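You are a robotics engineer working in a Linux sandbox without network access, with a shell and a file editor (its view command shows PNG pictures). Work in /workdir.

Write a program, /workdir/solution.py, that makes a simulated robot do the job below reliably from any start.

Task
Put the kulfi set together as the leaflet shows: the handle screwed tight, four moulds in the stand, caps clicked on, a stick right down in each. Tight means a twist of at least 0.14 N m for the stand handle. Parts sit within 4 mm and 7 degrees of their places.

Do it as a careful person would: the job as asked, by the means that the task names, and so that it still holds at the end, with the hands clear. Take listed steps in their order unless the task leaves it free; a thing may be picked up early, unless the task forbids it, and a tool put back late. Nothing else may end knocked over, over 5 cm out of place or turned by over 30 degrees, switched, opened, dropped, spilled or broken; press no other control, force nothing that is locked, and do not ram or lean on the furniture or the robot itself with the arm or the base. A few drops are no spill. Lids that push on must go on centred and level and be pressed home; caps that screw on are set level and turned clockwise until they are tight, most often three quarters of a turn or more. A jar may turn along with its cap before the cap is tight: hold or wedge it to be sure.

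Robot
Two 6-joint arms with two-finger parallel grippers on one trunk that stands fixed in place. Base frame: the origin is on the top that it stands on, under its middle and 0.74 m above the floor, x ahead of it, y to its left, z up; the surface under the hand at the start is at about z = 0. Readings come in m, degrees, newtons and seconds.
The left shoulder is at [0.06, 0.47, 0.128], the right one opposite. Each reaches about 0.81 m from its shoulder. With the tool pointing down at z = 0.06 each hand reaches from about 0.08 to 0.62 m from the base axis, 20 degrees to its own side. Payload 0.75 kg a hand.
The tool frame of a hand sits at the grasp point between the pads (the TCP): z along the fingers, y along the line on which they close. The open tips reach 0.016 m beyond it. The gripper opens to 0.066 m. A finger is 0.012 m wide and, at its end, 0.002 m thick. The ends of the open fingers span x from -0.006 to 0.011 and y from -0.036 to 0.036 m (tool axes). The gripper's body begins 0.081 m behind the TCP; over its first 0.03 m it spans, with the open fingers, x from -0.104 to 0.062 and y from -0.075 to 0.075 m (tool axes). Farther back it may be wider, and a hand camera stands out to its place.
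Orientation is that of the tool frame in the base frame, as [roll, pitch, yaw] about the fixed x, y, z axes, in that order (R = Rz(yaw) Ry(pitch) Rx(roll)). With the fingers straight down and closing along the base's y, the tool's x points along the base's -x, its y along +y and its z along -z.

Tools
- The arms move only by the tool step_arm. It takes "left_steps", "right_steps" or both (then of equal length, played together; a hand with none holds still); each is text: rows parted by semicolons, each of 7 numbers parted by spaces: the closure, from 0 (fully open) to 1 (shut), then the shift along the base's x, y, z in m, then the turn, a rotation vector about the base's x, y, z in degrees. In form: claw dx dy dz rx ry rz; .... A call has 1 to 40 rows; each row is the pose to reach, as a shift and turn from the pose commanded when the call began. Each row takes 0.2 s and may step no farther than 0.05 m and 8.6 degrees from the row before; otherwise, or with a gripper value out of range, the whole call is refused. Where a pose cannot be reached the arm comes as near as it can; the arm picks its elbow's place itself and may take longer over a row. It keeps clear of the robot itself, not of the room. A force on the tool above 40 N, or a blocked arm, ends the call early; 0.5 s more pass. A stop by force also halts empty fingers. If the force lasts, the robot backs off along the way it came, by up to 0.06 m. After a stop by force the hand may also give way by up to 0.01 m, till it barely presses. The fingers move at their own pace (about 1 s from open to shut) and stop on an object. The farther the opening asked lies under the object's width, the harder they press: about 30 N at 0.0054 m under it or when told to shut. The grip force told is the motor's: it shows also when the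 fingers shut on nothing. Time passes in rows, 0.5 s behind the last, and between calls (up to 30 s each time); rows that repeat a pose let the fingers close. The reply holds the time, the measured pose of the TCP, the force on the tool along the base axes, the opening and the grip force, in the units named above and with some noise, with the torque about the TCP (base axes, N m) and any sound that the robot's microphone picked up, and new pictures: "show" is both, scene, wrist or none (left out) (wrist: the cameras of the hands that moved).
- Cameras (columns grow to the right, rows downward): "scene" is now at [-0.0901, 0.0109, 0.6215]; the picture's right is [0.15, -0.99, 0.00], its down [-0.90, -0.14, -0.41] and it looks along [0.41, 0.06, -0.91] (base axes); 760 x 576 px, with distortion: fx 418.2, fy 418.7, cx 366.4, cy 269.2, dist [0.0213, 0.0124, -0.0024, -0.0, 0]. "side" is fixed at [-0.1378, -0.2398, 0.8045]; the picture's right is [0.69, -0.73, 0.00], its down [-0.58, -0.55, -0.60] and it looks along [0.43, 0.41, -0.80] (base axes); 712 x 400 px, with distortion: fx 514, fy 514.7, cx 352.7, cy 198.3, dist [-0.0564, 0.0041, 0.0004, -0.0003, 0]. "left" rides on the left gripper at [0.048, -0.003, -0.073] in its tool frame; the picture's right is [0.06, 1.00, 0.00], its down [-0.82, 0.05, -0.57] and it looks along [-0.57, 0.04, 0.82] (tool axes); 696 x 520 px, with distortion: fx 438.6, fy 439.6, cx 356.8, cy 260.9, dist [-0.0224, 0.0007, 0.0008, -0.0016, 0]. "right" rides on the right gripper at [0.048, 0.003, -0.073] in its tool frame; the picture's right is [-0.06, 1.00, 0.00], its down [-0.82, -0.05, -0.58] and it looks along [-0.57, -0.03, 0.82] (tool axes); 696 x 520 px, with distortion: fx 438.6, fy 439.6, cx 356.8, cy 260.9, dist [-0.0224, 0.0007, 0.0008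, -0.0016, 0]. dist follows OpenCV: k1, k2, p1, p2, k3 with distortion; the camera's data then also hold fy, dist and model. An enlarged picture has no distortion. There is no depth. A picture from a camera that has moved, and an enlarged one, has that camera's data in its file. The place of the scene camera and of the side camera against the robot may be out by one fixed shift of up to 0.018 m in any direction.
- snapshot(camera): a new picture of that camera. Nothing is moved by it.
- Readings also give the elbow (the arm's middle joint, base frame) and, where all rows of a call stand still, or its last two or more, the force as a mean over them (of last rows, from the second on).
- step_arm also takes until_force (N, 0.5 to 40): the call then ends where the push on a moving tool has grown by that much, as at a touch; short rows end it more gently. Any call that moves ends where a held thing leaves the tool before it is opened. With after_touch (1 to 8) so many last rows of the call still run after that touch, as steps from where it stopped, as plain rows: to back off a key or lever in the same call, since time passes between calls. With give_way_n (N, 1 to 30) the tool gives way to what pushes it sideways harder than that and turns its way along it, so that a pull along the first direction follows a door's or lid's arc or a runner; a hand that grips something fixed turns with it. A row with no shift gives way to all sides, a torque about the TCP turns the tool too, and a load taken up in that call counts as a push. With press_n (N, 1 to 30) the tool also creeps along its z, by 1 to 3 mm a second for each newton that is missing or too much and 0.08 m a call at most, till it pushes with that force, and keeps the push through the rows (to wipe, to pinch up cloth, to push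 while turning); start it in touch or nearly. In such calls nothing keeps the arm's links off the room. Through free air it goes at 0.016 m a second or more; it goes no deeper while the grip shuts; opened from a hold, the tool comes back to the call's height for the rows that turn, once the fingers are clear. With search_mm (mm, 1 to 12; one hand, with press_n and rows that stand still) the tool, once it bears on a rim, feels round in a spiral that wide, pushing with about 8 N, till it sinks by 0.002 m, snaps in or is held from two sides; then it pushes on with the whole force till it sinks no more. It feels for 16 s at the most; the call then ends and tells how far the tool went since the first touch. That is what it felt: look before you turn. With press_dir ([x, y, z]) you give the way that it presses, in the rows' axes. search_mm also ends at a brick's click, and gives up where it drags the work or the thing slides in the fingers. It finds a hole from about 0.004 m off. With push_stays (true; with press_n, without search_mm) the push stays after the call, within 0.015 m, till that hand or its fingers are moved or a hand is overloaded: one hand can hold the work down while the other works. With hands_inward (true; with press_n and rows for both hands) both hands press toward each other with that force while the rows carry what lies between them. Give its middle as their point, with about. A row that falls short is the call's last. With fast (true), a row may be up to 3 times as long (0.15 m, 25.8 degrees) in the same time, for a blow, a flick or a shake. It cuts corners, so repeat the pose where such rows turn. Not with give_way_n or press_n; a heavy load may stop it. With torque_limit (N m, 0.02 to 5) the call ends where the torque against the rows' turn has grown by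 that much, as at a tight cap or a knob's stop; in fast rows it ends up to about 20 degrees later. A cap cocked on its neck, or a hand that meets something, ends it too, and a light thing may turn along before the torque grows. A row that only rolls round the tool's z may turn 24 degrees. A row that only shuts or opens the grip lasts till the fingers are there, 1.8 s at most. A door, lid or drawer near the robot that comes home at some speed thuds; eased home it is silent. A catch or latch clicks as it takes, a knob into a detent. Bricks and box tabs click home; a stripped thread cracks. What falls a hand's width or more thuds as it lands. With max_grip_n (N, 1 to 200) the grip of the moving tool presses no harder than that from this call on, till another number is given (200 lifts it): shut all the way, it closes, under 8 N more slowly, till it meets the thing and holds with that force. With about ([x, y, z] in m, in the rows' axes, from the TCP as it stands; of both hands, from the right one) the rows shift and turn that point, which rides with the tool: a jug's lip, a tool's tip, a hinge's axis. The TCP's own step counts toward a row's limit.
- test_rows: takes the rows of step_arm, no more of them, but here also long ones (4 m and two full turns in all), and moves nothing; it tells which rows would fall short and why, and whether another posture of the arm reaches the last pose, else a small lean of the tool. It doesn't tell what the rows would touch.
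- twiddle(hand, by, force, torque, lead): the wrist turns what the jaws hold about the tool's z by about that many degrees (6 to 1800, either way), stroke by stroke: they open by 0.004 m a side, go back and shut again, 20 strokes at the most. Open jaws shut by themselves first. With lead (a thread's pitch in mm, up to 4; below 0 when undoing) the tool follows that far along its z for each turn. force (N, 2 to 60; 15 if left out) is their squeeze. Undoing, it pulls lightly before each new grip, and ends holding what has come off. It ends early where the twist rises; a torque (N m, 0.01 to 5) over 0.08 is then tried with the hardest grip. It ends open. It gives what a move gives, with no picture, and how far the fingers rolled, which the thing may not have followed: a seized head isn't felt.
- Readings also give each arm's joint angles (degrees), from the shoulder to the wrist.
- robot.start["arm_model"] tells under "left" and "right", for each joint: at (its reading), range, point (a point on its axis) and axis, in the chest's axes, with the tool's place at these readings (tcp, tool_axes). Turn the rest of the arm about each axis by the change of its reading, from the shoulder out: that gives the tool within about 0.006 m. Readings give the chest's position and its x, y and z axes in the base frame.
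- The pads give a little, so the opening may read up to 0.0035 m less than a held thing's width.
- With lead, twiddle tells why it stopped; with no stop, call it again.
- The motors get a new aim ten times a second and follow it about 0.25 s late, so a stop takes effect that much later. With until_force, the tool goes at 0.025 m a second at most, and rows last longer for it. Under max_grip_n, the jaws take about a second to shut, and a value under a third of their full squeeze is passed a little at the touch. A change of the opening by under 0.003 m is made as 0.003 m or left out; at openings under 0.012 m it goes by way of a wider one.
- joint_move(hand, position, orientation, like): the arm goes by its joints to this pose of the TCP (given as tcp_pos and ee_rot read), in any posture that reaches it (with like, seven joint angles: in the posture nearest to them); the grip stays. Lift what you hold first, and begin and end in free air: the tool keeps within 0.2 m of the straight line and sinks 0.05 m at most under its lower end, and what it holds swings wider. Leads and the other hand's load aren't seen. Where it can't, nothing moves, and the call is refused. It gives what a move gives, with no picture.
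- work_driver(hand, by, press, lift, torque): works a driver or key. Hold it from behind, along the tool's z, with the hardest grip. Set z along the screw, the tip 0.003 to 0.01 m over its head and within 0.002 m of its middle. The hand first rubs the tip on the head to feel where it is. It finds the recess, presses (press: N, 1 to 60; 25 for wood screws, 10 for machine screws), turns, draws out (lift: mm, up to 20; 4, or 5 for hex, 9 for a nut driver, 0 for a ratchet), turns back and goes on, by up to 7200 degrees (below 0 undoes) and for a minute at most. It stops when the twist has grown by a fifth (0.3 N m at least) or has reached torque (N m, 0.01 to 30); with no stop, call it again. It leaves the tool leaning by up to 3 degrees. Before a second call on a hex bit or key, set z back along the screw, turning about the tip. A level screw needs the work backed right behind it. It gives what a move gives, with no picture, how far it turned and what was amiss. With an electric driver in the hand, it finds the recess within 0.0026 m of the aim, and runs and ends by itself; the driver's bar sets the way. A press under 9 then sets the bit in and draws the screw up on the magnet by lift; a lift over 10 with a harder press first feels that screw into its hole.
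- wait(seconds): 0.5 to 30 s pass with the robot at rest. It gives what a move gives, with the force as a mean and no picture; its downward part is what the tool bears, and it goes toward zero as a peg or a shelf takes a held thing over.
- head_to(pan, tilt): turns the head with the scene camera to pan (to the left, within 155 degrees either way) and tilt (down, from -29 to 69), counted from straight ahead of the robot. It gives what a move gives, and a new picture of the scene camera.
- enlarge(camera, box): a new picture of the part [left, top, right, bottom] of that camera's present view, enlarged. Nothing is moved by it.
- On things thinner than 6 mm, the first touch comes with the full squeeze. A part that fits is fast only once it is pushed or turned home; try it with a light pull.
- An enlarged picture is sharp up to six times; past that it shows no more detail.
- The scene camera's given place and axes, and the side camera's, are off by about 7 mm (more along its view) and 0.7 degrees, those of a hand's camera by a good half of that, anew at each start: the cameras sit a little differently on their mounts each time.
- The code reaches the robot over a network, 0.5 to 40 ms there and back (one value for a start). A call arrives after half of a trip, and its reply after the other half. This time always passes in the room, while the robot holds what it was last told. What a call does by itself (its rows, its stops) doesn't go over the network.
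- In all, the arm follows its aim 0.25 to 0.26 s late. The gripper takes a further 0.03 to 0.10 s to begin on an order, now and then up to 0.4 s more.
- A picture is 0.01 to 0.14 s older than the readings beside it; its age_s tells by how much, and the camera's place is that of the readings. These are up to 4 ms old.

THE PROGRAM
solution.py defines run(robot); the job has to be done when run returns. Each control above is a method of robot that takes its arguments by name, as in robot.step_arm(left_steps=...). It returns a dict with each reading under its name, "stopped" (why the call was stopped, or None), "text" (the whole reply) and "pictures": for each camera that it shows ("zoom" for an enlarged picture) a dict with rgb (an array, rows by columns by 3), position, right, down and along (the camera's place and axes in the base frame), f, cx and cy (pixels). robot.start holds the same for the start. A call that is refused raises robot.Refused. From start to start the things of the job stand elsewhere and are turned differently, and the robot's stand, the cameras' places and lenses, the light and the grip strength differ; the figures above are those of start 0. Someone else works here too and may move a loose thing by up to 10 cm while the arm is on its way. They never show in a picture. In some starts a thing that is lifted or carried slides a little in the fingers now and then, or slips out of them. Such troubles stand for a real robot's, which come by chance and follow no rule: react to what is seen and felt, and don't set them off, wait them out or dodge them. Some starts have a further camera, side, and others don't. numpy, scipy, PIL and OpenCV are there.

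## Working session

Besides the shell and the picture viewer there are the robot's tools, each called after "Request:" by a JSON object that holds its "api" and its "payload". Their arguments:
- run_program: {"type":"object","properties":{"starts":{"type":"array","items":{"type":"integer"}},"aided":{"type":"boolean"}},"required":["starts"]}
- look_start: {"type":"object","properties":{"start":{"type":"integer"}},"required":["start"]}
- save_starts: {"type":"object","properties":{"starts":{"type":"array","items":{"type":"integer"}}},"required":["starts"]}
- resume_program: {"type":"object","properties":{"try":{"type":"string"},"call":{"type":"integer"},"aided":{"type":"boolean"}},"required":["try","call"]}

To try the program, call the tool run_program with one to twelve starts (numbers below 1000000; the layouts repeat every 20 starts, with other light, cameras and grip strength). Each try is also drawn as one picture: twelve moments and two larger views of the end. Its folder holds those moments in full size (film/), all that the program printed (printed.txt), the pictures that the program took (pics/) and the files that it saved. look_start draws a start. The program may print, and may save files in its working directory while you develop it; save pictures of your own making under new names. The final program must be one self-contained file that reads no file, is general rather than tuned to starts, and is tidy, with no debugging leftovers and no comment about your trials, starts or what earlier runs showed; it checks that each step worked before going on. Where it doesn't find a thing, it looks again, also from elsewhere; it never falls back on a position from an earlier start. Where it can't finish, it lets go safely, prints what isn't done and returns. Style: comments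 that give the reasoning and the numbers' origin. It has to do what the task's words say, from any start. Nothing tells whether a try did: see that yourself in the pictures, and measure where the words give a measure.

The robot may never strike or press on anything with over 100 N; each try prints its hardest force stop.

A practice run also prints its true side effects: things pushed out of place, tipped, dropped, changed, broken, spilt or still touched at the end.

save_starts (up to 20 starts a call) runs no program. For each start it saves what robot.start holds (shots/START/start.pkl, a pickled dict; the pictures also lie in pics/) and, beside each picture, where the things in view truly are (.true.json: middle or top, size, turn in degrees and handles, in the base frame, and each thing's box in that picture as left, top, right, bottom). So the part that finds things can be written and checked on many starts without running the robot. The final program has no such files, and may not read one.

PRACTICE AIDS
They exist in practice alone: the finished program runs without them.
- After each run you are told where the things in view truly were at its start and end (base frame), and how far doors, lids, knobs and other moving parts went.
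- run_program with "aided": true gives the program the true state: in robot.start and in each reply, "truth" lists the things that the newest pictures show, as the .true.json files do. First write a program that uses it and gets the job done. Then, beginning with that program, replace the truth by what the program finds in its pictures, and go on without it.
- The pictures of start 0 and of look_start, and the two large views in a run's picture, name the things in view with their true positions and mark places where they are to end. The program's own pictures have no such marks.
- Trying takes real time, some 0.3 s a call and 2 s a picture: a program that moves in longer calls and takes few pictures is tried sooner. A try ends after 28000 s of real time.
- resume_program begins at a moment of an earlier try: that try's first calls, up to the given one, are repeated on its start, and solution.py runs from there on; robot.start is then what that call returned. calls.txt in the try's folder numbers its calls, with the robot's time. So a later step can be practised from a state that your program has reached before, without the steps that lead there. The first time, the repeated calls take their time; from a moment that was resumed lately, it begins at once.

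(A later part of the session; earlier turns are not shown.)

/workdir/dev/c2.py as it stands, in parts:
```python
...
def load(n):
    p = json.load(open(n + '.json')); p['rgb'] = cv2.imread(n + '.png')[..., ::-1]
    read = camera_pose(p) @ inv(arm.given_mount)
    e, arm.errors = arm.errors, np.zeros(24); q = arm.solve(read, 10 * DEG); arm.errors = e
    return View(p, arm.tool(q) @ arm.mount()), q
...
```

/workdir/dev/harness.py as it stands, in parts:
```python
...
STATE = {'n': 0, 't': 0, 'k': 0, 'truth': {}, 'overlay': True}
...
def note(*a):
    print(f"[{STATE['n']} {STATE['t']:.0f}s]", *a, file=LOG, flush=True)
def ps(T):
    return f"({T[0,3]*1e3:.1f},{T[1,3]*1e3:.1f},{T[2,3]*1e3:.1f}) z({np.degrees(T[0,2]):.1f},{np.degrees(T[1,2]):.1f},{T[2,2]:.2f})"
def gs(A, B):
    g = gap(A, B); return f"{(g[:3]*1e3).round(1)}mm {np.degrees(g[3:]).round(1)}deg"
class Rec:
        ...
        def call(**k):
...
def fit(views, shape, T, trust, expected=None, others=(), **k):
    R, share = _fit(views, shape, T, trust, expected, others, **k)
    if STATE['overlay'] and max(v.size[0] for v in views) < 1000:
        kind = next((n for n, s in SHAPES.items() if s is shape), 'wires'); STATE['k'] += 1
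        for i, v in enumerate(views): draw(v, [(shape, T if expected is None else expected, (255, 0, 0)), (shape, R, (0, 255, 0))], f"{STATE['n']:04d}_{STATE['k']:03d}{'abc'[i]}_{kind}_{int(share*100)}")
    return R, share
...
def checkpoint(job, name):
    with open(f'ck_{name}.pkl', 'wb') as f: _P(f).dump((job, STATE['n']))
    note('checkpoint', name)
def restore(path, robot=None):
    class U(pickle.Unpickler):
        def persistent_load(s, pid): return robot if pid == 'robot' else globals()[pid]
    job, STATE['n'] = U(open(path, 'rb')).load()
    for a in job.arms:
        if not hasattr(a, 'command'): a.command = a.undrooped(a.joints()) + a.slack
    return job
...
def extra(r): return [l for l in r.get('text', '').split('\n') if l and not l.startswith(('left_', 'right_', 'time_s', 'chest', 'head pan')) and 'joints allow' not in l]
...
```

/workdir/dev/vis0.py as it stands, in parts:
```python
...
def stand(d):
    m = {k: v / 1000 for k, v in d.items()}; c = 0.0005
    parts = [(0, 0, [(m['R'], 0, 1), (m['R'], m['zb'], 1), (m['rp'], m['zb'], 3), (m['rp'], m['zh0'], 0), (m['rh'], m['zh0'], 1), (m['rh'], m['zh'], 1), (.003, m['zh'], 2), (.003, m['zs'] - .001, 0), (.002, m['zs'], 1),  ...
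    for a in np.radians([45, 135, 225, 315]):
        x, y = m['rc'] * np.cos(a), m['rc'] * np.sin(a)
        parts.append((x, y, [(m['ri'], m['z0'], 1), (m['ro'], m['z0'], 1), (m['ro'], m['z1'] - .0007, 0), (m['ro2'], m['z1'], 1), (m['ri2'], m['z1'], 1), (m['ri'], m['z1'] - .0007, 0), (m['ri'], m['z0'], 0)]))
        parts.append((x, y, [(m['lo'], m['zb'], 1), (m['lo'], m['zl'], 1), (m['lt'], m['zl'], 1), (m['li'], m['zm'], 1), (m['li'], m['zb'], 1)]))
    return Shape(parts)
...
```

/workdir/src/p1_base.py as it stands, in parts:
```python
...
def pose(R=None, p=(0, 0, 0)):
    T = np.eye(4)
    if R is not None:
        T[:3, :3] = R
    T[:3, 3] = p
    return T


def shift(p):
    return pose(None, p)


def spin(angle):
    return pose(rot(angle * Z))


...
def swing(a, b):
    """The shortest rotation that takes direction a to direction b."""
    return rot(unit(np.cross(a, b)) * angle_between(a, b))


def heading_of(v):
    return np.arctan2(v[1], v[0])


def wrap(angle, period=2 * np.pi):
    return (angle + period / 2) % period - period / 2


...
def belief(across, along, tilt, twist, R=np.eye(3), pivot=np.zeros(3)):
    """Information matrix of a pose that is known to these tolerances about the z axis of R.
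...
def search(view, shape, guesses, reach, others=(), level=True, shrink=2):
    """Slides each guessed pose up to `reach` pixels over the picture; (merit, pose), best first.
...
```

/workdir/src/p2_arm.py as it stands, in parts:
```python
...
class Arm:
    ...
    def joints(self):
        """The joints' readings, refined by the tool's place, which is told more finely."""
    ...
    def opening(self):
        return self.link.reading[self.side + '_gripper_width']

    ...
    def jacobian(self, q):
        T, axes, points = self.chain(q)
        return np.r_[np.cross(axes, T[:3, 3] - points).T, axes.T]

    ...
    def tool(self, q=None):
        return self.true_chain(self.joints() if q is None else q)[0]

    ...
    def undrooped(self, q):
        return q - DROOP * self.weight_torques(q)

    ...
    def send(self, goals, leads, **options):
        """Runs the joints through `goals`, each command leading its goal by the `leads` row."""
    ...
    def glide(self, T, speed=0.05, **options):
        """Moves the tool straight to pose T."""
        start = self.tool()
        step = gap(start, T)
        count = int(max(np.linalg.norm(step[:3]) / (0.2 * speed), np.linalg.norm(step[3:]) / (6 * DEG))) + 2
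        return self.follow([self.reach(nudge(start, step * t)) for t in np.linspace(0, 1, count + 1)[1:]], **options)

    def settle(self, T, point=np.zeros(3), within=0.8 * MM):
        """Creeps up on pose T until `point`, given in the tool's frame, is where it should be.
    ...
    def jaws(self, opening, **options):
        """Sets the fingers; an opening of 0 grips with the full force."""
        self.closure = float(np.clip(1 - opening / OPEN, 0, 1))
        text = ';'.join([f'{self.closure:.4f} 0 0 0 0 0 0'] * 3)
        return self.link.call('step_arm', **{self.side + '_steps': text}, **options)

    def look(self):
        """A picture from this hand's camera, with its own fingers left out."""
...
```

```bash
cd /workdir/runs/016_start0 && cut -c1-300 log.txt; cat printed.txt; grep joint_move detail.txt | cut -c1-500
```

```text
[118 226s] turn -229 0 q5 149.2 cmd-q [ 0.11 -0.27 -0.39 -0.3   0.14  0.64] [0.06, 0.09, -0.08] [1.0, -1.5, -0.7] [0.4 1.1 6.2]mm [  0.0502 None [] 
[119 230s] turn 75 0 q5 75.1 cmd-q [ 0.09 -0.28 -0.21  0.1   0.17 -0.26] [0.14, 0.05, 0.12] [-0.1, -1.3, 0.4] [ 1.6 -0.3  1. ]mm 0.0502 None [] 
[120 235s] turn 75 0 q5 0.5 cmd-q [ 0.05 -0.25 -0.41  0.52  0.85 -0.66] [0.11, 0.03, 0.11] [6.3, -9.2, 3.6] [ 1.6 -0.9 -0.7]mm 0.0502 None [] 
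[121 239s] turn 75 0 q5 -75.0 cmd-q [ 0.05 -0.16 -0.78  0.02  1.15 -0.14] [0.08, -0.02, 0.14] [3.2, -6.2, 1.2] [-2.  -0.4 -1.4]mm 0.0502 None [] 
[122 243s] turn 75 0 q5 -150.2 cmd-q [ 0.14 -0.16 -0.78 -0.52  0.86  0.05] [0.13, 0.01, 0.1] [0.4, -2.6, 0.7] [-1.4  0.5 -0. ]mm 0.0502 None [] 
[123 251s] turn -300 0 q5 149.0 cmd-q [ 0.2  -0.09 -0.31 -0.47  0.18  0.84] [0.02, -0.04, -0.11] [-1.0, 1.2, -0.9] [0.5 1.  3. ]mm [  0.0502 None [] 
[124 252s] anchored [-0.01  0.    0.01  0.16 -0.12 -0.1 ]
[125 256s] turn 75 0 q5 74.2 cmd-q [-0.01  0.02  0.02  0.16 -0.11 -0.2 ] [-0.12, -0.05, 0.06] [0.4, -1.0, -1.2] [ 0.2 -0.5  0.3]mm 0.0502 None [] 
[126 260s] turn 75 0 q5 -0.6 cmd-q [ 0.03  0.02  0.11 -0.13 -0.18 -0.39] [0.1, -0.04, 0.14] [-1.4, 1.7, -0.4] [-0.9 -0.7  0.5]mm 0.0502 None [] 
[127 264s] turn 75 0 q5 -75.6 cmd-q [ 0.03  0.03  0.13 -0.05 -0.22 -0.38] [-0.11, 0.01, 0.12] [-1.0, 1.3, -1.9] [-0.2  0.5  0.1]mm 0.0502 None [] 
[128 268s] turn 75 0 q5 -150.2 cmd-q [ 0.03  0.02  0.19 -0.04 -0.23 -0.78] [-0.12, -0.02, 0.12] [-1.2, 1.3, -2.0] [0.3 0.3 0.1]mm [  0.0502 None [] 
[129 276s] turn -300 0 q5 148.6 cmd-q [0.   0.07 0.1  0.   0.13 0.44] [0.12, 0.01, -0.12] [3.9, -5.0, 2.4] [ 0.8 -0.7 -0.1]mm 0.0502 None [] 
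[133 286s] turn 100 0 q5 49.8 cmd-q [ 0.2   0.62  0.03  0.12  0.15 -0.47] [0.05, 0.04, 0.17] [-0.4, 0.1, 1.5] [ 0.1 -0.5 -0.2]mm 0.0254 None [] [([0.312, 0.115, 0.032], -74.0), ([0.312, 0.115, 0.118], 142.0)]
[135 291s] turn 100 0 q5 -50.4 cmd-q [ 0.19  0.5   0.11  0.1  -0.05 -0.27] [-0.13, -0.19, 0.12] [-3.4, 5.6, -0.5] [-0.8  0.2 -0.5]mm 0.0254 None [] [([0.312, 0.115, 0.032], -74.0), ([0.312, 0.115, 0.118], 42.0)]
[137 296s] turn 100 0 q5 -150.5 cmd-q [ 0.17  0.5   0.06  0.11 -0.08 -0.18] [0.11, -0.07, 0.16] [-1.5, 2.1, 1.2] [-0.2  0.7 -0.4]mm 0.0254 None [] [([0.312, 0.115, 0.032], -74.0), ([0.312, 0.115, 0.118], -58.0)]
[139 306s] turn -301 0 q5 149.4 cmd-q [0.06 0.4  0.08 0.11 0.02 0.5 ] [-0.01, -0.06, -0.12] [0.1, 1.1, 0.5] [ 0.  -0.8 -0.6]mm 0.0452 None [] 
[146 317s] turn 100 0 q5 49.7 cmd-q [ 0.    0.02 -0.19 -0.1  -0.14 -0.16] [-0.11, -0.13, 0.06] [-4.3, 5.8, -4.8] [ 0.4  0.7 -0.6]mm 0.0254 None [] [([0.313, 0.116, 0.032], -77.0), ([0.313, 0.116, 0.118], -158.0)]
[148 322s] turn 100 0 q5 -50.0 cmd-q [ 0.05 -0.03 -0.16 -0.04 -0.1  -0.44] [-0.18, -0.26, 0.15] [-3.4, 5.8, -0.5] [ 0.1  0.  -0.2]mm 0.0254 None [] [([0.313, 0.116, 0.032], -78.0), ([0.313, 0.116, 0.117], 102.0)]
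[150 328s] turn 100 0 q5 -150.2 cmd-q [ 0.05 -0.08 -0.16 -0.02 -0.25 -0.24] [0.16, -0.01, 0.12] [-1.1, 0.6, -0.7] [-0.1  1.  -0.6]mm 0.0254 None [] [([0.313, 0.117, 0.032], -84.0), ([0.313, 0.117, 0.117], 2.0)]
[152 337s] turn -300 0 q5 149.6 cmd-q [ 0.04 -0.01  0.01  0.01 -0.26  0.33] [-0.12, 0.01, -0.07] [0.2, 2.2, -2.1] [ 0.8 -0.6  1.1]mm 0.0452 None [] 
[156 345s] turn 100 0 q5 49.8 cmd-q [ 0.05 -0.35  0.03  0.13 -0.35 -0.22] [0.38, -0.03, 0.14] [3.1, -3.1, 1.3] [-1.3  0.7 -0.3]mm 0.0267 None [] [([0.314, 0.116, 0.032], -84.0), ([0.314, 0.116, 0.117], -98.0)]
[158 350s] turn 100 0 q5 -50.1 cmd-q [ 0.1  -0.34 -0.02  0.11 -0.2  -0.31] [0.18, -0.06, 0.11] [1.3, -2.8, 0.7] [-0.2 -0.1 -0.2]mm 0.0265 None [] [([0.311, 0.113, 0.032], -88.0), ([0.311, 0.113, 0.116], 162.0)]
[160 356s] turn 100 0 q5 -150.0 cmd-q [-0.14 -0.35  0.    0.17 -0.32 -0.43] [0.27, -0.02, 0.13] [2.3, -3.7, -1.1] [-1.4 -0.1 -0.1]mm 0.0267 None [] [([0.308, 0.116, 0.032], -96.0), ([0.308, 0.116, 0.116], 61.0)]
[160 356s] checkpoint down
124 251.6 joint_move {'hand': 'left', 'position': [0.3114164703231533, 0.11386013858052513, 0.2117096978758028], 'orientation': [-177.86793733626718, -2.090010382336805, -86.15575020189924], 'like': [55.13022443433995, 13.024979460753984, 0.0, 76.14382371111542, -0.7508807614842139, 87.94187505936738, 149.0214114299828]}  [0.3114, 0.1145, 0.2009] [0.1, 1.1, -3.0] [-0.13, -0.01, -0.03] 0.0502 []
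```

```bash
cd /workdir && cat > solution.py <<'EOF'
import sys; sys.path.insert(0, '/workdir/dev')
import harness as H
from harness import *
def tr(c):
    c.link.call('snapshot', camera='scene')
    return [(t['centre'], t['yaw']) for t in STATE['truth'] if t['name'] in ('kulfi stand', 'stand handle')]
def run(robot):
    robot = Rec(robot); c = restore('/workdir/runs/016_start0/ck_down.pkl', robot)
    arm = c.left; way = arm.sign; handle = c.room.all('handle')[0]
    def turn(deg, F=0, step=8, truth=False, **opt):
        q = arm.joints(); T0 = arm.tool(); n = max(1, int(abs(deg) / step))
        lead = arm.slack + arm.jacobian(q).T @ [0, 0, -F, 0, 0, 0] / STIFFNESS
        goals = [q + np.r_[np.zeros(5), way * deg * DEG * (i + 1) / n] for i in range(n)]
        r = arm.send(goals, [lead] * n, **opt)
        note('turn', round(deg), F, 'q5', np.degrees(arm.joints()[5]).round(1), 'cmd-q', np.degrees(arm.command - arm.undrooped(arm.joints())).round(2), r['left_ft_torque'], r['left_contact_force'], gs(T0, arm.tool())[:18], arm.opening(), r['stopped'], extra(r), tr(c) if truth else '')
        return r
    def regrip(z):
        arm.send([arm.joints()] * 2, [np.zeros(6)] * 2); arm.jaws(0.045); turn(-150 - way * np.degrees(arm.joints()[5]))
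        view = arm.look(); trust = belief(10 * MM, 1 * MM, .5 * DEG, 10 * DEG)
        T, share = max((fit([view], STAND, T, trust, blurs=(6, 4, 3, 2, 1.5, 1)) for _, T in search(view, STAND, [c.stand.T @ spin(-a * DEG) for a in range(0, 90, 5)], 50)[:2]), key=lambda r: r[1])
        note('stand', share, ps(T), np.degrees(heading_of(T[:3, 0]))); c.stand.T = T
        T = shift(T[:3, 3] + (z + 111) * MM * Z) @ pose(swing(arm.tool()[:3, 2], -Z) @ arm.tool()[:3, :3])
        arm.glide(T); arm.settle(T); arm.jaws(0); arm.slack[:] = arm.slack
    for stroke in range(3):
        regrip(55 - stroke * 0.5); y0 = tr(c)[0][1]; done = False
        for i in range(6):
            turn(50, 5 if i == 0 else 0, 8, True)
            if abs(wrap(STATE['truth'][0]['yaw'] - y0, 360)) > 30: done = True; break
        if done: break
    regrip(54); checkpoint(c, 'seated')
    for F in (0, 4, 4, 4, 4, 4, 4):
        for i in range(3): turn(10, F if i == 0 else 0, 2, i == 2)
EOF
python3 - <<'EOF'
import ast; ast.parse(open('/workdir/solution.py').read())
EOF
```

```text
(no output)
```

Request:
{"api": "resume_program", "payload": {"try": "016_start0", "call": 160, "aided": true}}

```text
start 0: the program ran to its end; ended at 467 s after 77 calls; force stops 0; side effects: kulfi handle is still touched; picture: runs/017_start0/film.png
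truly, at the start (base frame, m): kulfi stand middle [0.313, 0.115, 0.032], turned -74.0 degrees; kulfi mould middle [0.246, 0.375, 0.03], turned -90.0 degrees; kulfi stick middle [0.215, -0.18, 0.072], turned -90.0 degrees; kulfi mould middle [0.246, 0.295, 0.03], turned -90.0 degrees; kulfi stick middle [0.259, -0.182, 0.072], turned -90.0 degrees; kulfi mould middle [0.374, 0.375, 0.03], turned -90.0 degrees; kulfi stick middle [0.303, -0.18, 0.072], turned -90.0 degrees; kulfi mould middle [0.374, 0.295, 0.03], turned -90.0 degrees; kulfi stick middle [0.35, -0.18, 0.072], turned -90.0 degrees; mould cap middle [0.217, -0.045, 0.015], turned -90.0 degrees; mould cap middle [0.279, -0.1, 0.015], turned -90.0 degrees; mould cap middle [0.341, -0.045, 0.015], turned -90.0 degrees; mould cap middle [0.403, -0.1, 0.015], turned -90.0 degrees; stand handle middle [0.408, -0.18, 0.065], turned -90.0 degrees; cap tray middle [0.31, -0.115, 0.018], turned -90.0 degrees; mould tray middle [0.31, 0.335, 0.013], turned -90.0 degrees
truly, at the end (base frame, m): kulfi stand middle [0.306, 0.126, 0.032], turned 139.0 degrees; kulfi mould middle [0.246, 0.375, 0.03], turned -90.0 degrees; kulfi stick middle [0.214, -0.18, 0.072], turned -90.0 degrees; kulfi mould middle [0.246, 0.295, 0.03], turned -90.0 degrees; kulfi stick middle [0.259, -0.181, 0.072], turned -90.0 degrees; kulfi mould middle [0.374, 0.375, 0.03], turned -90.0 degrees; kulfi stick middle [0.304, -0.181, 0.072], turned -90.0 degrees; kulfi mould middle [0.374, 0.295, 0.03], turned -90.0 degrees; kulfi stick middle [0.349, -0.181, 0.072], turned -90.0 degrees; mould cap middle [0.217, -0.045, 0.015], turned -90.0 degrees; mould cap middle [0.279, -0.101, 0.015], turned -90.0 degrees; mould cap middle [0.341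, -0.046, 0.015], turned -90.0 degrees; mould cap middle [0.403, -0.101, 0.015], turned -90.0 degrees; stand handle middle [0.306, 0.125, 0.115], turned 95.0 degrees; mould tray middle [0.31, 0.335, 0.013], turned -90.0 degrees; kulfi leaflet middle [0.566, 0.026, 0.133], turned -91.0 degrees
```

```bash
cd /workdir/runs/017_start0 && cut -c1-300 log.txt; cat printed.txt
```

```text
[163 366s] turn -300 0 q5 150.1 cmd-q [-0.03  0.14 -0.02  0.05  0.12  0.38] [-0.18, -0.03, -0.06] [-0.2, 0.7, 0.9] [ 0.7 -0.2  0.9]mm 0.0446 None [] 
[164 366s] stand 0.6978776638607221 (305.5,116.6,-0.3) z(-0.2,-0.0,1.00) -5.20168214993289
[169 372s] turn 50 5 q5 101.4 cmd-q [ 0.14  0.04  0.33  0.04 -0.11 -0.6 ] [0.12, 0.17, 0.16] [3.6, -5.7, 4.4] [-0.7  0.9  0.1]mm 0.0254 None [] [([0.307, 0.117, 0.032], -97.0), ([0.307, 0.117, 0.116], 12.0)]
[171 375s] turn 50 0 q5 51.5 cmd-q [ 0.1   0.05  0.27  0.15 -0.09 -0.68] [0.17, 0.14, 0.08] [2.7, -4.0, 3.5] [-0.1 -0.1 -0.2]mm 0.0254 None [] [([0.307, 0.117, 0.032], -97.0), ([0.307, 0.117, 0.116], -38.0)]
[173 378s] turn 50 0 q5 1.3 cmd-q [ 0.07  0.05  0.2   0.13 -0.23 -0.49] [0.24, -0.07, 0.16] [1.2, -2.3, 1.5] [-0.9  0.3 -0.3]mm 0.0252 None [] [([0.306, 0.118, 0.032], -97.0), ([0.306, 0.118, 0.116], -88.0)]
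[175 381s] turn 50 0 q5 -48.7 cmd-q [ 0.05  0.06  0.14  0.14 -0.12 -0.46] [0.08, -0.23, 0.15] [-0.5, 0.2, -0.4] [-0.3 -0.  -0.3]mm 0.0252 None [] [([0.306, 0.118, 0.032], -97.0), ([0.306, 0.118, 0.116], -138.0)]
[177 384s] turn 50 0 q5 -98.7 cmd-q [ 0.02  0.14 -0.01  0.21 -0.05 -0.42] [-0.12, -0.23, 0.13] [-3.4, 4.1, 0.2] [-0.4  0.7 -0.3]mm 0.0252 None [] [([0.306, 0.118, 0.032], -98.0), ([0.306, 0.118, 0.116], 172.0)]
[179 387s] turn 50 0 q5 -148.6 cmd-q [-0.    0.08  0.05  0.21 -0.1  -0.59] [0.32, -0.07, 0.13] [0.7, -2.8, 2.3] [ 0.1  0.1 -0.2]mm 0.0251 None [] [([0.306, 0.118, 0.032], -98.0), ([0.306, 0.118, 0.115], 122.0)]
[182 398s] turn -299 0 q5 149.6 cmd-q [-0.04  0.16  0.11  0.02 -0.35  0.6 ] [-0.03, -0.09, -0.12] [-2.5, 4.8, -1.7] [ 0.9 -0.1  2.6]mm 0.0451 None [] 
[183 398s] stand 0.6997436455809212 (302.5,118.7,-0.2) z(-0.2,0.0,1.00) -7.759000859145686
[192 408s] turn 50 5 q5 100.2 cmd-q [ 0.01 -0.16 -0.09 -0.08 -0.06 -0.41] [0.03, -0.03, 0.13] [-1.2, 1.1, 0.8] [ 0.2 -0.6 -0.1]mm 0.0267 None [] [([0.305, 0.118, 0.032], -102.0), ([0.305, 0.118, 0.115], 72.0)]
[194 410s] turn 50 0 q5 50.1 cmd-q [-0.05 -0.16 -0.08 -0.07 -0.04 -0.33] [0.16, -0.17, 0.11] [-1.4, 1.2, 0.4] [-0.3 -0.6  0.1]mm 0.0267 None [] [([0.304, 0.118, 0.032], -102.0), ([0.304, 0.118, 0.115], 22.0)]
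[196 414s] turn 50 0 q5 -0.2 cmd-q [-0.07 -0.14 -0.1  -0.01  0.03 -0.01] [0.11, -0.22, 0.1] [0.3, -1.6, 0.5] [-0.1 -0.3  0.1]mm 0.0267 None [] [([0.304, 0.118, 0.032], -102.0), ([0.305, 0.119, 0.115], -28.0)]
[198 416s] turn 50 0 q5 -49.8 cmd-q [-0.02 -0.16 -0.08 -0.06 -0.14 -0.42] [-0.17, -0.31, 0.09] [-3.0, 3.3, -1.4] [-0.4  0.7 -0.1]mm 0.0267 None [] [([0.305, 0.119, 0.032], -103.0), ([0.305, 0.119, 0.115], -78.0)]
[200 420s] turn 50 0 q5 -100.0 cmd-q [ 0.02 -0.21 -0.06  0.06 -0.36 -0.21] [-0.21, -0.23, 0.11] [-3.8, 6.9, -2.7] [ 0.1  1.2 -0.3]mm 0.0267 None [] [([0.305, 0.12, 0.032], -132.0), ([0.305, 0.12, 0.115], -128.0)]
[203 429s] turn -250 0 q5 149.3 cmd-q [-0.03  0.    0.18  0.16 -0.24  0.62] [0.05, 0.1, -0.09] [0.4, -0.9, 0.1] [1.4 0.6 0.3]mm [  0.0446 None [] 
[204 429s] stand 0.6499354255490637 (302.9,120.7,-0.4) z(-0.2,-0.0,1.00) -41.975032759064234
[209 434s] checkpoint seated
[210 436s] turn 10 0 q5 139.6 cmd-q [-0.05  0.04  0.1   0.11 -0.2  -0.51] [0.24, 0.17, 0.15] [3.0, -4.1, 3.5] [ 0.2 -0.2  0. ]mm 0.0263 None [] 
[211 437s] turn 10 0 q5 129.3 cmd-q [-0.01  0.05  0.08  0.1  -0.13 -0.23] [0.24, 0.1, 0.11] [0.9, -2.6, 2.2] [ 0.3 -0.  -0.1]mm 0.0263 None [] 
[213 439s] turn 10 0 q5 119.6 cmd-q [-0.01  0.06  0.05  0.12 -0.1  -0.49] [0.35, 0.1, 0.26] [3.0, -4.5, 3.8] [ 0.1  0.  -0. ]mm 0.0263 None [] [([0.305, 0.12, 0.032], -133.0), ([0.305, 0.12, 0.115], -158.0)]
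[214 440s] turn 10 4 q5 109.8 cmd-q [ 0.03  0.42  0.3   0.13 -0.09 -0.72] [-0.19, -0.08, 0.33] [-2.0, 2.8, 0.3] [0.2 0.1 0.1]mm [- 0.0263 None [] 
[215 442s] turn 10 0 q5 99.8 cmd-q [ 0.03  0.41  0.3   0.14 -0.1  -0.72] [0.32, 0.05, 0.39] [3.2, -4.4, 6.3] [ 0.   0.  -0.1]mm 0.0263 None [] 
[217 444s] turn 10 0 q5 90.0 cmd-q [ 0.05  0.43  0.26  0.15 -0.03 -0.91] [-0.15, -0.04, 0.39] [-0.9, 0.8, 0.9] [ 0.2 -0.   0. ]mm 0.0263 None [] [([0.306, 0.121, 0.032], -143.0), ([0.306, 0.121, 0.115], 173.0)]
[218 445s] turn 10 4 q5 80.0 cmd-q [ 0.14  0.75  0.55 -0.06  0.12 -0.94] [-0.11, -0.15, 0.49] [0.7, -1.6, 6.7] [ 0.2 -0.6 -0.1]mm 0.0263 None [] 
[219 447s] turn 10 0 q5 70.1 cmd-q [ 0.21  0.76  0.51  0.05 -0.19 -1.02] [-0.29, -0.15, 0.43] [-3.0, 5.0, 1.7] [ 0.   1.5 -0.1]mm 0.0263 None [] 
[221 448s] turn 10 0 q5 60.3 cmd-q [ 0.19  0.73  0.52  0.04  0.1  -1.23] [0.26, 0.17, 0.55] [2.0, -3.0, 9.5] [ 0.5 -1.1 -0.1]mm 0.0263 None [] [([0.306, 0.121, 0.032], -171.0), ([0.306, 0.121, 0.115], 144.0)]
[222 450s] turn 10 4 q5 50.3 cmd-q [ 0.21  1.09  0.73 -0.06  0.03 -1.22] [0.14, 0.08, 0.55] [-1.1, -0.3, 8.5] [-0.6  0.2 -0.1]mm 0.0264 None [] 
[223 451s] turn 10 0 q5 40.4 cmd-q [ 0.21  1.08  0.71  0.07  0.22 -1.32] [0.11, 0.06, 0.54] [0.6, -2.4, 9.7] [ 0.7 -0.3 -0.2]mm 0.0263 None [] 
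[225 453s] turn 10 0 q5 30.2 cmd-q [ 0.24  1.07  0.68 -0.04 -0.07 -1.1 ] [0.05, 0.01, 0.47] [-0.7, 0.6, 7.2] [-0.8  0.8 -0.2]mm 0.0265 None [] [([0.305, 0.122, 0.032], 164.0), ([0.305, 0.122, 0.115], 120.0)]
[226 455s] turn 10 4 q5 20.0 cmd-q [ 0.15  1.1   0.88  0.09 -0.05 -0.91] [-0.07, 0.03, 0.27] [0.7, -0.4, 8.0] [-0.3 -0.2 -2.6]mm 0.025 None [] 
[227 456s] turn 10 0 q5 9.9 cmd-q [ 0.11  0.95  0.68  0.14  0.11 -0.83] [-0.04, -0.04, 0.32] [-2.0, 1.8, 5.1] [-0.3  0.1 -2.2]mm 0.0238 None [] 
[229 458s] turn 10 0 q5 0.4 cmd-q [ 0.13  0.92  0.65  0.14  0.04 -1.26] [-0.01, -0.01, 0.48] [0.1, -0.8, 7.1] [-0.1  0.4 -0.4]mm 0.0237 None [] [([0.305, 0.123, 0.032], 157.0), ([0.305, 0.123, 0.115], 113.0)]
[230 459s] turn 10 4 q5 -10.0 cmd-q [ 0.17  1.14  0.83 -0.06  0.03 -0.93] [0.13, 0.25, 0.5] [2.7, -5.1, 12.2] [-0.6 -0.  -1.2]mm 0.0239 None [] 
[231 461s] turn 10 0 q5 -20.3 cmd-q [ 0.16  1.11  0.79 -0.13  0.04 -0.63] [0.11, 0.16, 0.44] [1.4, -4.2, 10.6] [-0.4 -0.1 -0.4]mm 0.0239 None [] 
[233 462s] turn 10 0 q5 -29.8 cmd-q [ 0.14  1.06  0.76 -0.02 -0.2  -1.1 ] [0.07, 0.06, 0.56] [-2.2, 0.3, 7.6] [-0.4  0.9 -0.5]mm 0.0238 None [] [([0.304, 0.125, 0.032], 143.0), ([0.304, 0.125, 0.115], 99.0)]
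[234 464s] turn 10 4 q5 -40.1 cmd-q [ 0.11  1.21  0.99 -0.04 -0.2  -0.81] [0.09, 0.12, 0.35] [0.3, -1.0, 10.1] [-0.3 -0.2 -1.5]mm 0.023 None [] 
[235 466s] turn 10 0 q5 -49.6 cmd-q [ 0.11  1.11  0.92  0.06 -0.15 -1.32] [-0.06, -0.04, 0.45] [-3.5, 3.0, 8.6] [ 0.1  0.3 -1.2]mm 0.023 None [] 
[237 467s] turn 10 0 q5 -60.0 cmd-q [ 0.12  1.03  0.76  0.16 -0.08 -0.93] [-0.08, -0.06, 0.41] [1.1, -3.2, 10.8] [ 0.1  0.6 -1.4]mm 0.0227 None [] [([0.306, 0.126, 0.032], 139.0), ([0.306, 0.125, 0.115], 95.0)]
```

```bash
cd /workdir && python3 - <<'EOF'
import json, glob, numpy as np
np.set_printoptions(suppress=True, linewidth=200, precision=1)
for n in range(20):
    things = {}
    for f in sorted(glob.glob(f'shots/{n}/pics/*.true.json')):
        d = json.load(open(f)); d = d['things'] if isinstance(d, dict) and 'things' in d else d
        for t in d: things[t['name'], tuple(t['centre'])] = t
    T = list(things.values())
    out = []
    for tray, kinds in (('cap tray', ('mould cap', 'stand handle', 'kulfi stick')), ('mould tray', ('kulfi mould',))):
        tr = [t for t in T if t['name'] == tray]
        if not tr: continue
        tr = tr[0]; a = np.radians(tr['yaw'] + 90); R = np.array([[np.cos(a), np.sin(a)], [-np.sin(a), np.cos(a)]])
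        rel = sorted(tuple((R @ (np.array(t['centre'][:2]) - tr['centre'][:2]) * 1e3).round().astype(int).tolist()) for t in T if t['name'] in kinds)
        out.append(f"{tr['centre'][:2]} {tr['yaw']+90} {tr['size'] if n < 2 else ''} {rel if n < 5 else ''}")
    s = [t for t in T if t['name'] == 'kulfi stand'][0]; l = [(t['centre'], t['yaw']) for t in T if 'leaflet' in t['name']]
    print(n, *out, s['centre'][:2], s['yaw'], l)
EOF
python3 - <<'EOF'
import cv2
a = cv2.imread('/workdir/runs/007_start9/pano9.png'); b = cv2.imread('/workdir/runs/012_start0/pano68.png'); print(a.shape)
import numpy as np
cv2.imwrite('/workdir/m.png', np.vstack([a[330:850, 350:1750], b[330:850, 350:1750]]))
EOF
```

```text
0 [0.31, -0.115] 0.0 [0.23, 0.27, 0.036] [(-95, -65), (-93, 70), (-51, -67), (-31, 15), (-7, -65), (31, 70), (40, -65), (93, 15), (98, -65)] [0.31, 0.335] 0.0 [0.19, 0.27, 0.026] [(-64, -40), (-64, 40), (64, -40), (64, 40)] [0.313, 0.115] -74.0 []
1 [0.306, -0.064] 1.0 [0.23, 0.27, 0.036] [(-95, -64), (-93, 71), (-51, -66), (-31, 16), (-7, -65), (31, 69), (40, -66), (93, 14), (98, -66)] [0.315, 0.189] -89.0 [([0.568, 0.081, 0.133], -93.0)]
2 [0.36, -0.265] 0.0  [(-95, -65), (-93, 70), (-51, -67), (-31, 15), (-7, -65), (31, 70), (40, -65), (93, 15), (98, -65)] [0.36, 0.185] 0.0  [(-64, -40), (-64, 40), (64, -40), (64, 40)] [0.355, -0.046] -87.0 []
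3 [0.31, -0.165] 0.0  [(-95, -65), (-93, 70), (-50, -67), (-31, 15), (-7, -65), (31, 70), (40, -65), (93, 15), (98, -65)] [0.31, 0.285] 0.0  [(-64, -40), (-64, 40), (64, -40), (64, 40)] [0.301, 0.069] -103.0 []
4 [0.31, -0.165] 0.0  [(-95, -65), (-93, 70), (-51, -67), (-31, 15), (-7, -65), (31, 70), (40, -65), (93, 15), (98, -65)] [0.31, 0.285] 0.0  [(-64, -40), (-64, 40), (64, -40), (64, 40)] [0.311, 0.062] -169.0 []
5 [0.36, -0.065] 0.0   [0.36, 0.385] 0.0   [0.358, 0.186] -89.0 []
6 [0.31, -0.165] 0.0   [0.31, 0.285] 0.0   [0.32, 0.051] -96.0 []
7 [0.36, -0.165] 0.0   [0.36, 0.285] 0.0   [0.366, 0.058] -99.0 []
8 [0.248, -0.218] 4.0   [0.26, 0.037] -90.0 [([0.513, -0.124, 0.133], -91.0)]
9 [0.36, -0.115] 0.0   [0.352, 0.322] -12.0   [0.364, 0.1] -88.0 []
10 [0.31, -0.165] 0.0   [0.308, 0.046] -87.0 [([0.573, -0.112, 0.133], -90.0)]
11 [0.36, -0.265] 0.0   [0.352, 0.171] -5.0   [0.36, -0.056] -90.0 []
12 [0.36, -0.115] 0.0   [0.36, 0.335] 0.0   [0.353, 0.133] -87.0 []
13 [0.258, -0.22] 4.0   [0.251, 0.028] -80.0 [([0.518, -0.113, 0.133], -91.0)]
14 [0.31, -0.065] 0.0   [0.31, 0.385] 0.0   [0.316, 0.169] -89.0 []
15 [0.31, -0.165] 0.0   [0.31, 0.285] 0.0   [0.3, 0.064] -77.0 []
16 [0.36, -0.065] 0.0   [0.36, 0.385] 0.0   [0.366, 0.19] -93.0 []
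17 [0.361, -0.163] 4.0   [0.36, 0.285] 0.0   [0.366, 0.089] -94.0 []
18 [0.36, -0.215] 0.0   [0.36, 0.235] 0.0   [0.351, 0.016] -95.0 []
19 [0.31, -0.165] 0.0   [0.31, 0.285] 0.0   [0.303, 0.073] -94.0 []
(1036, 2128, 3)
```

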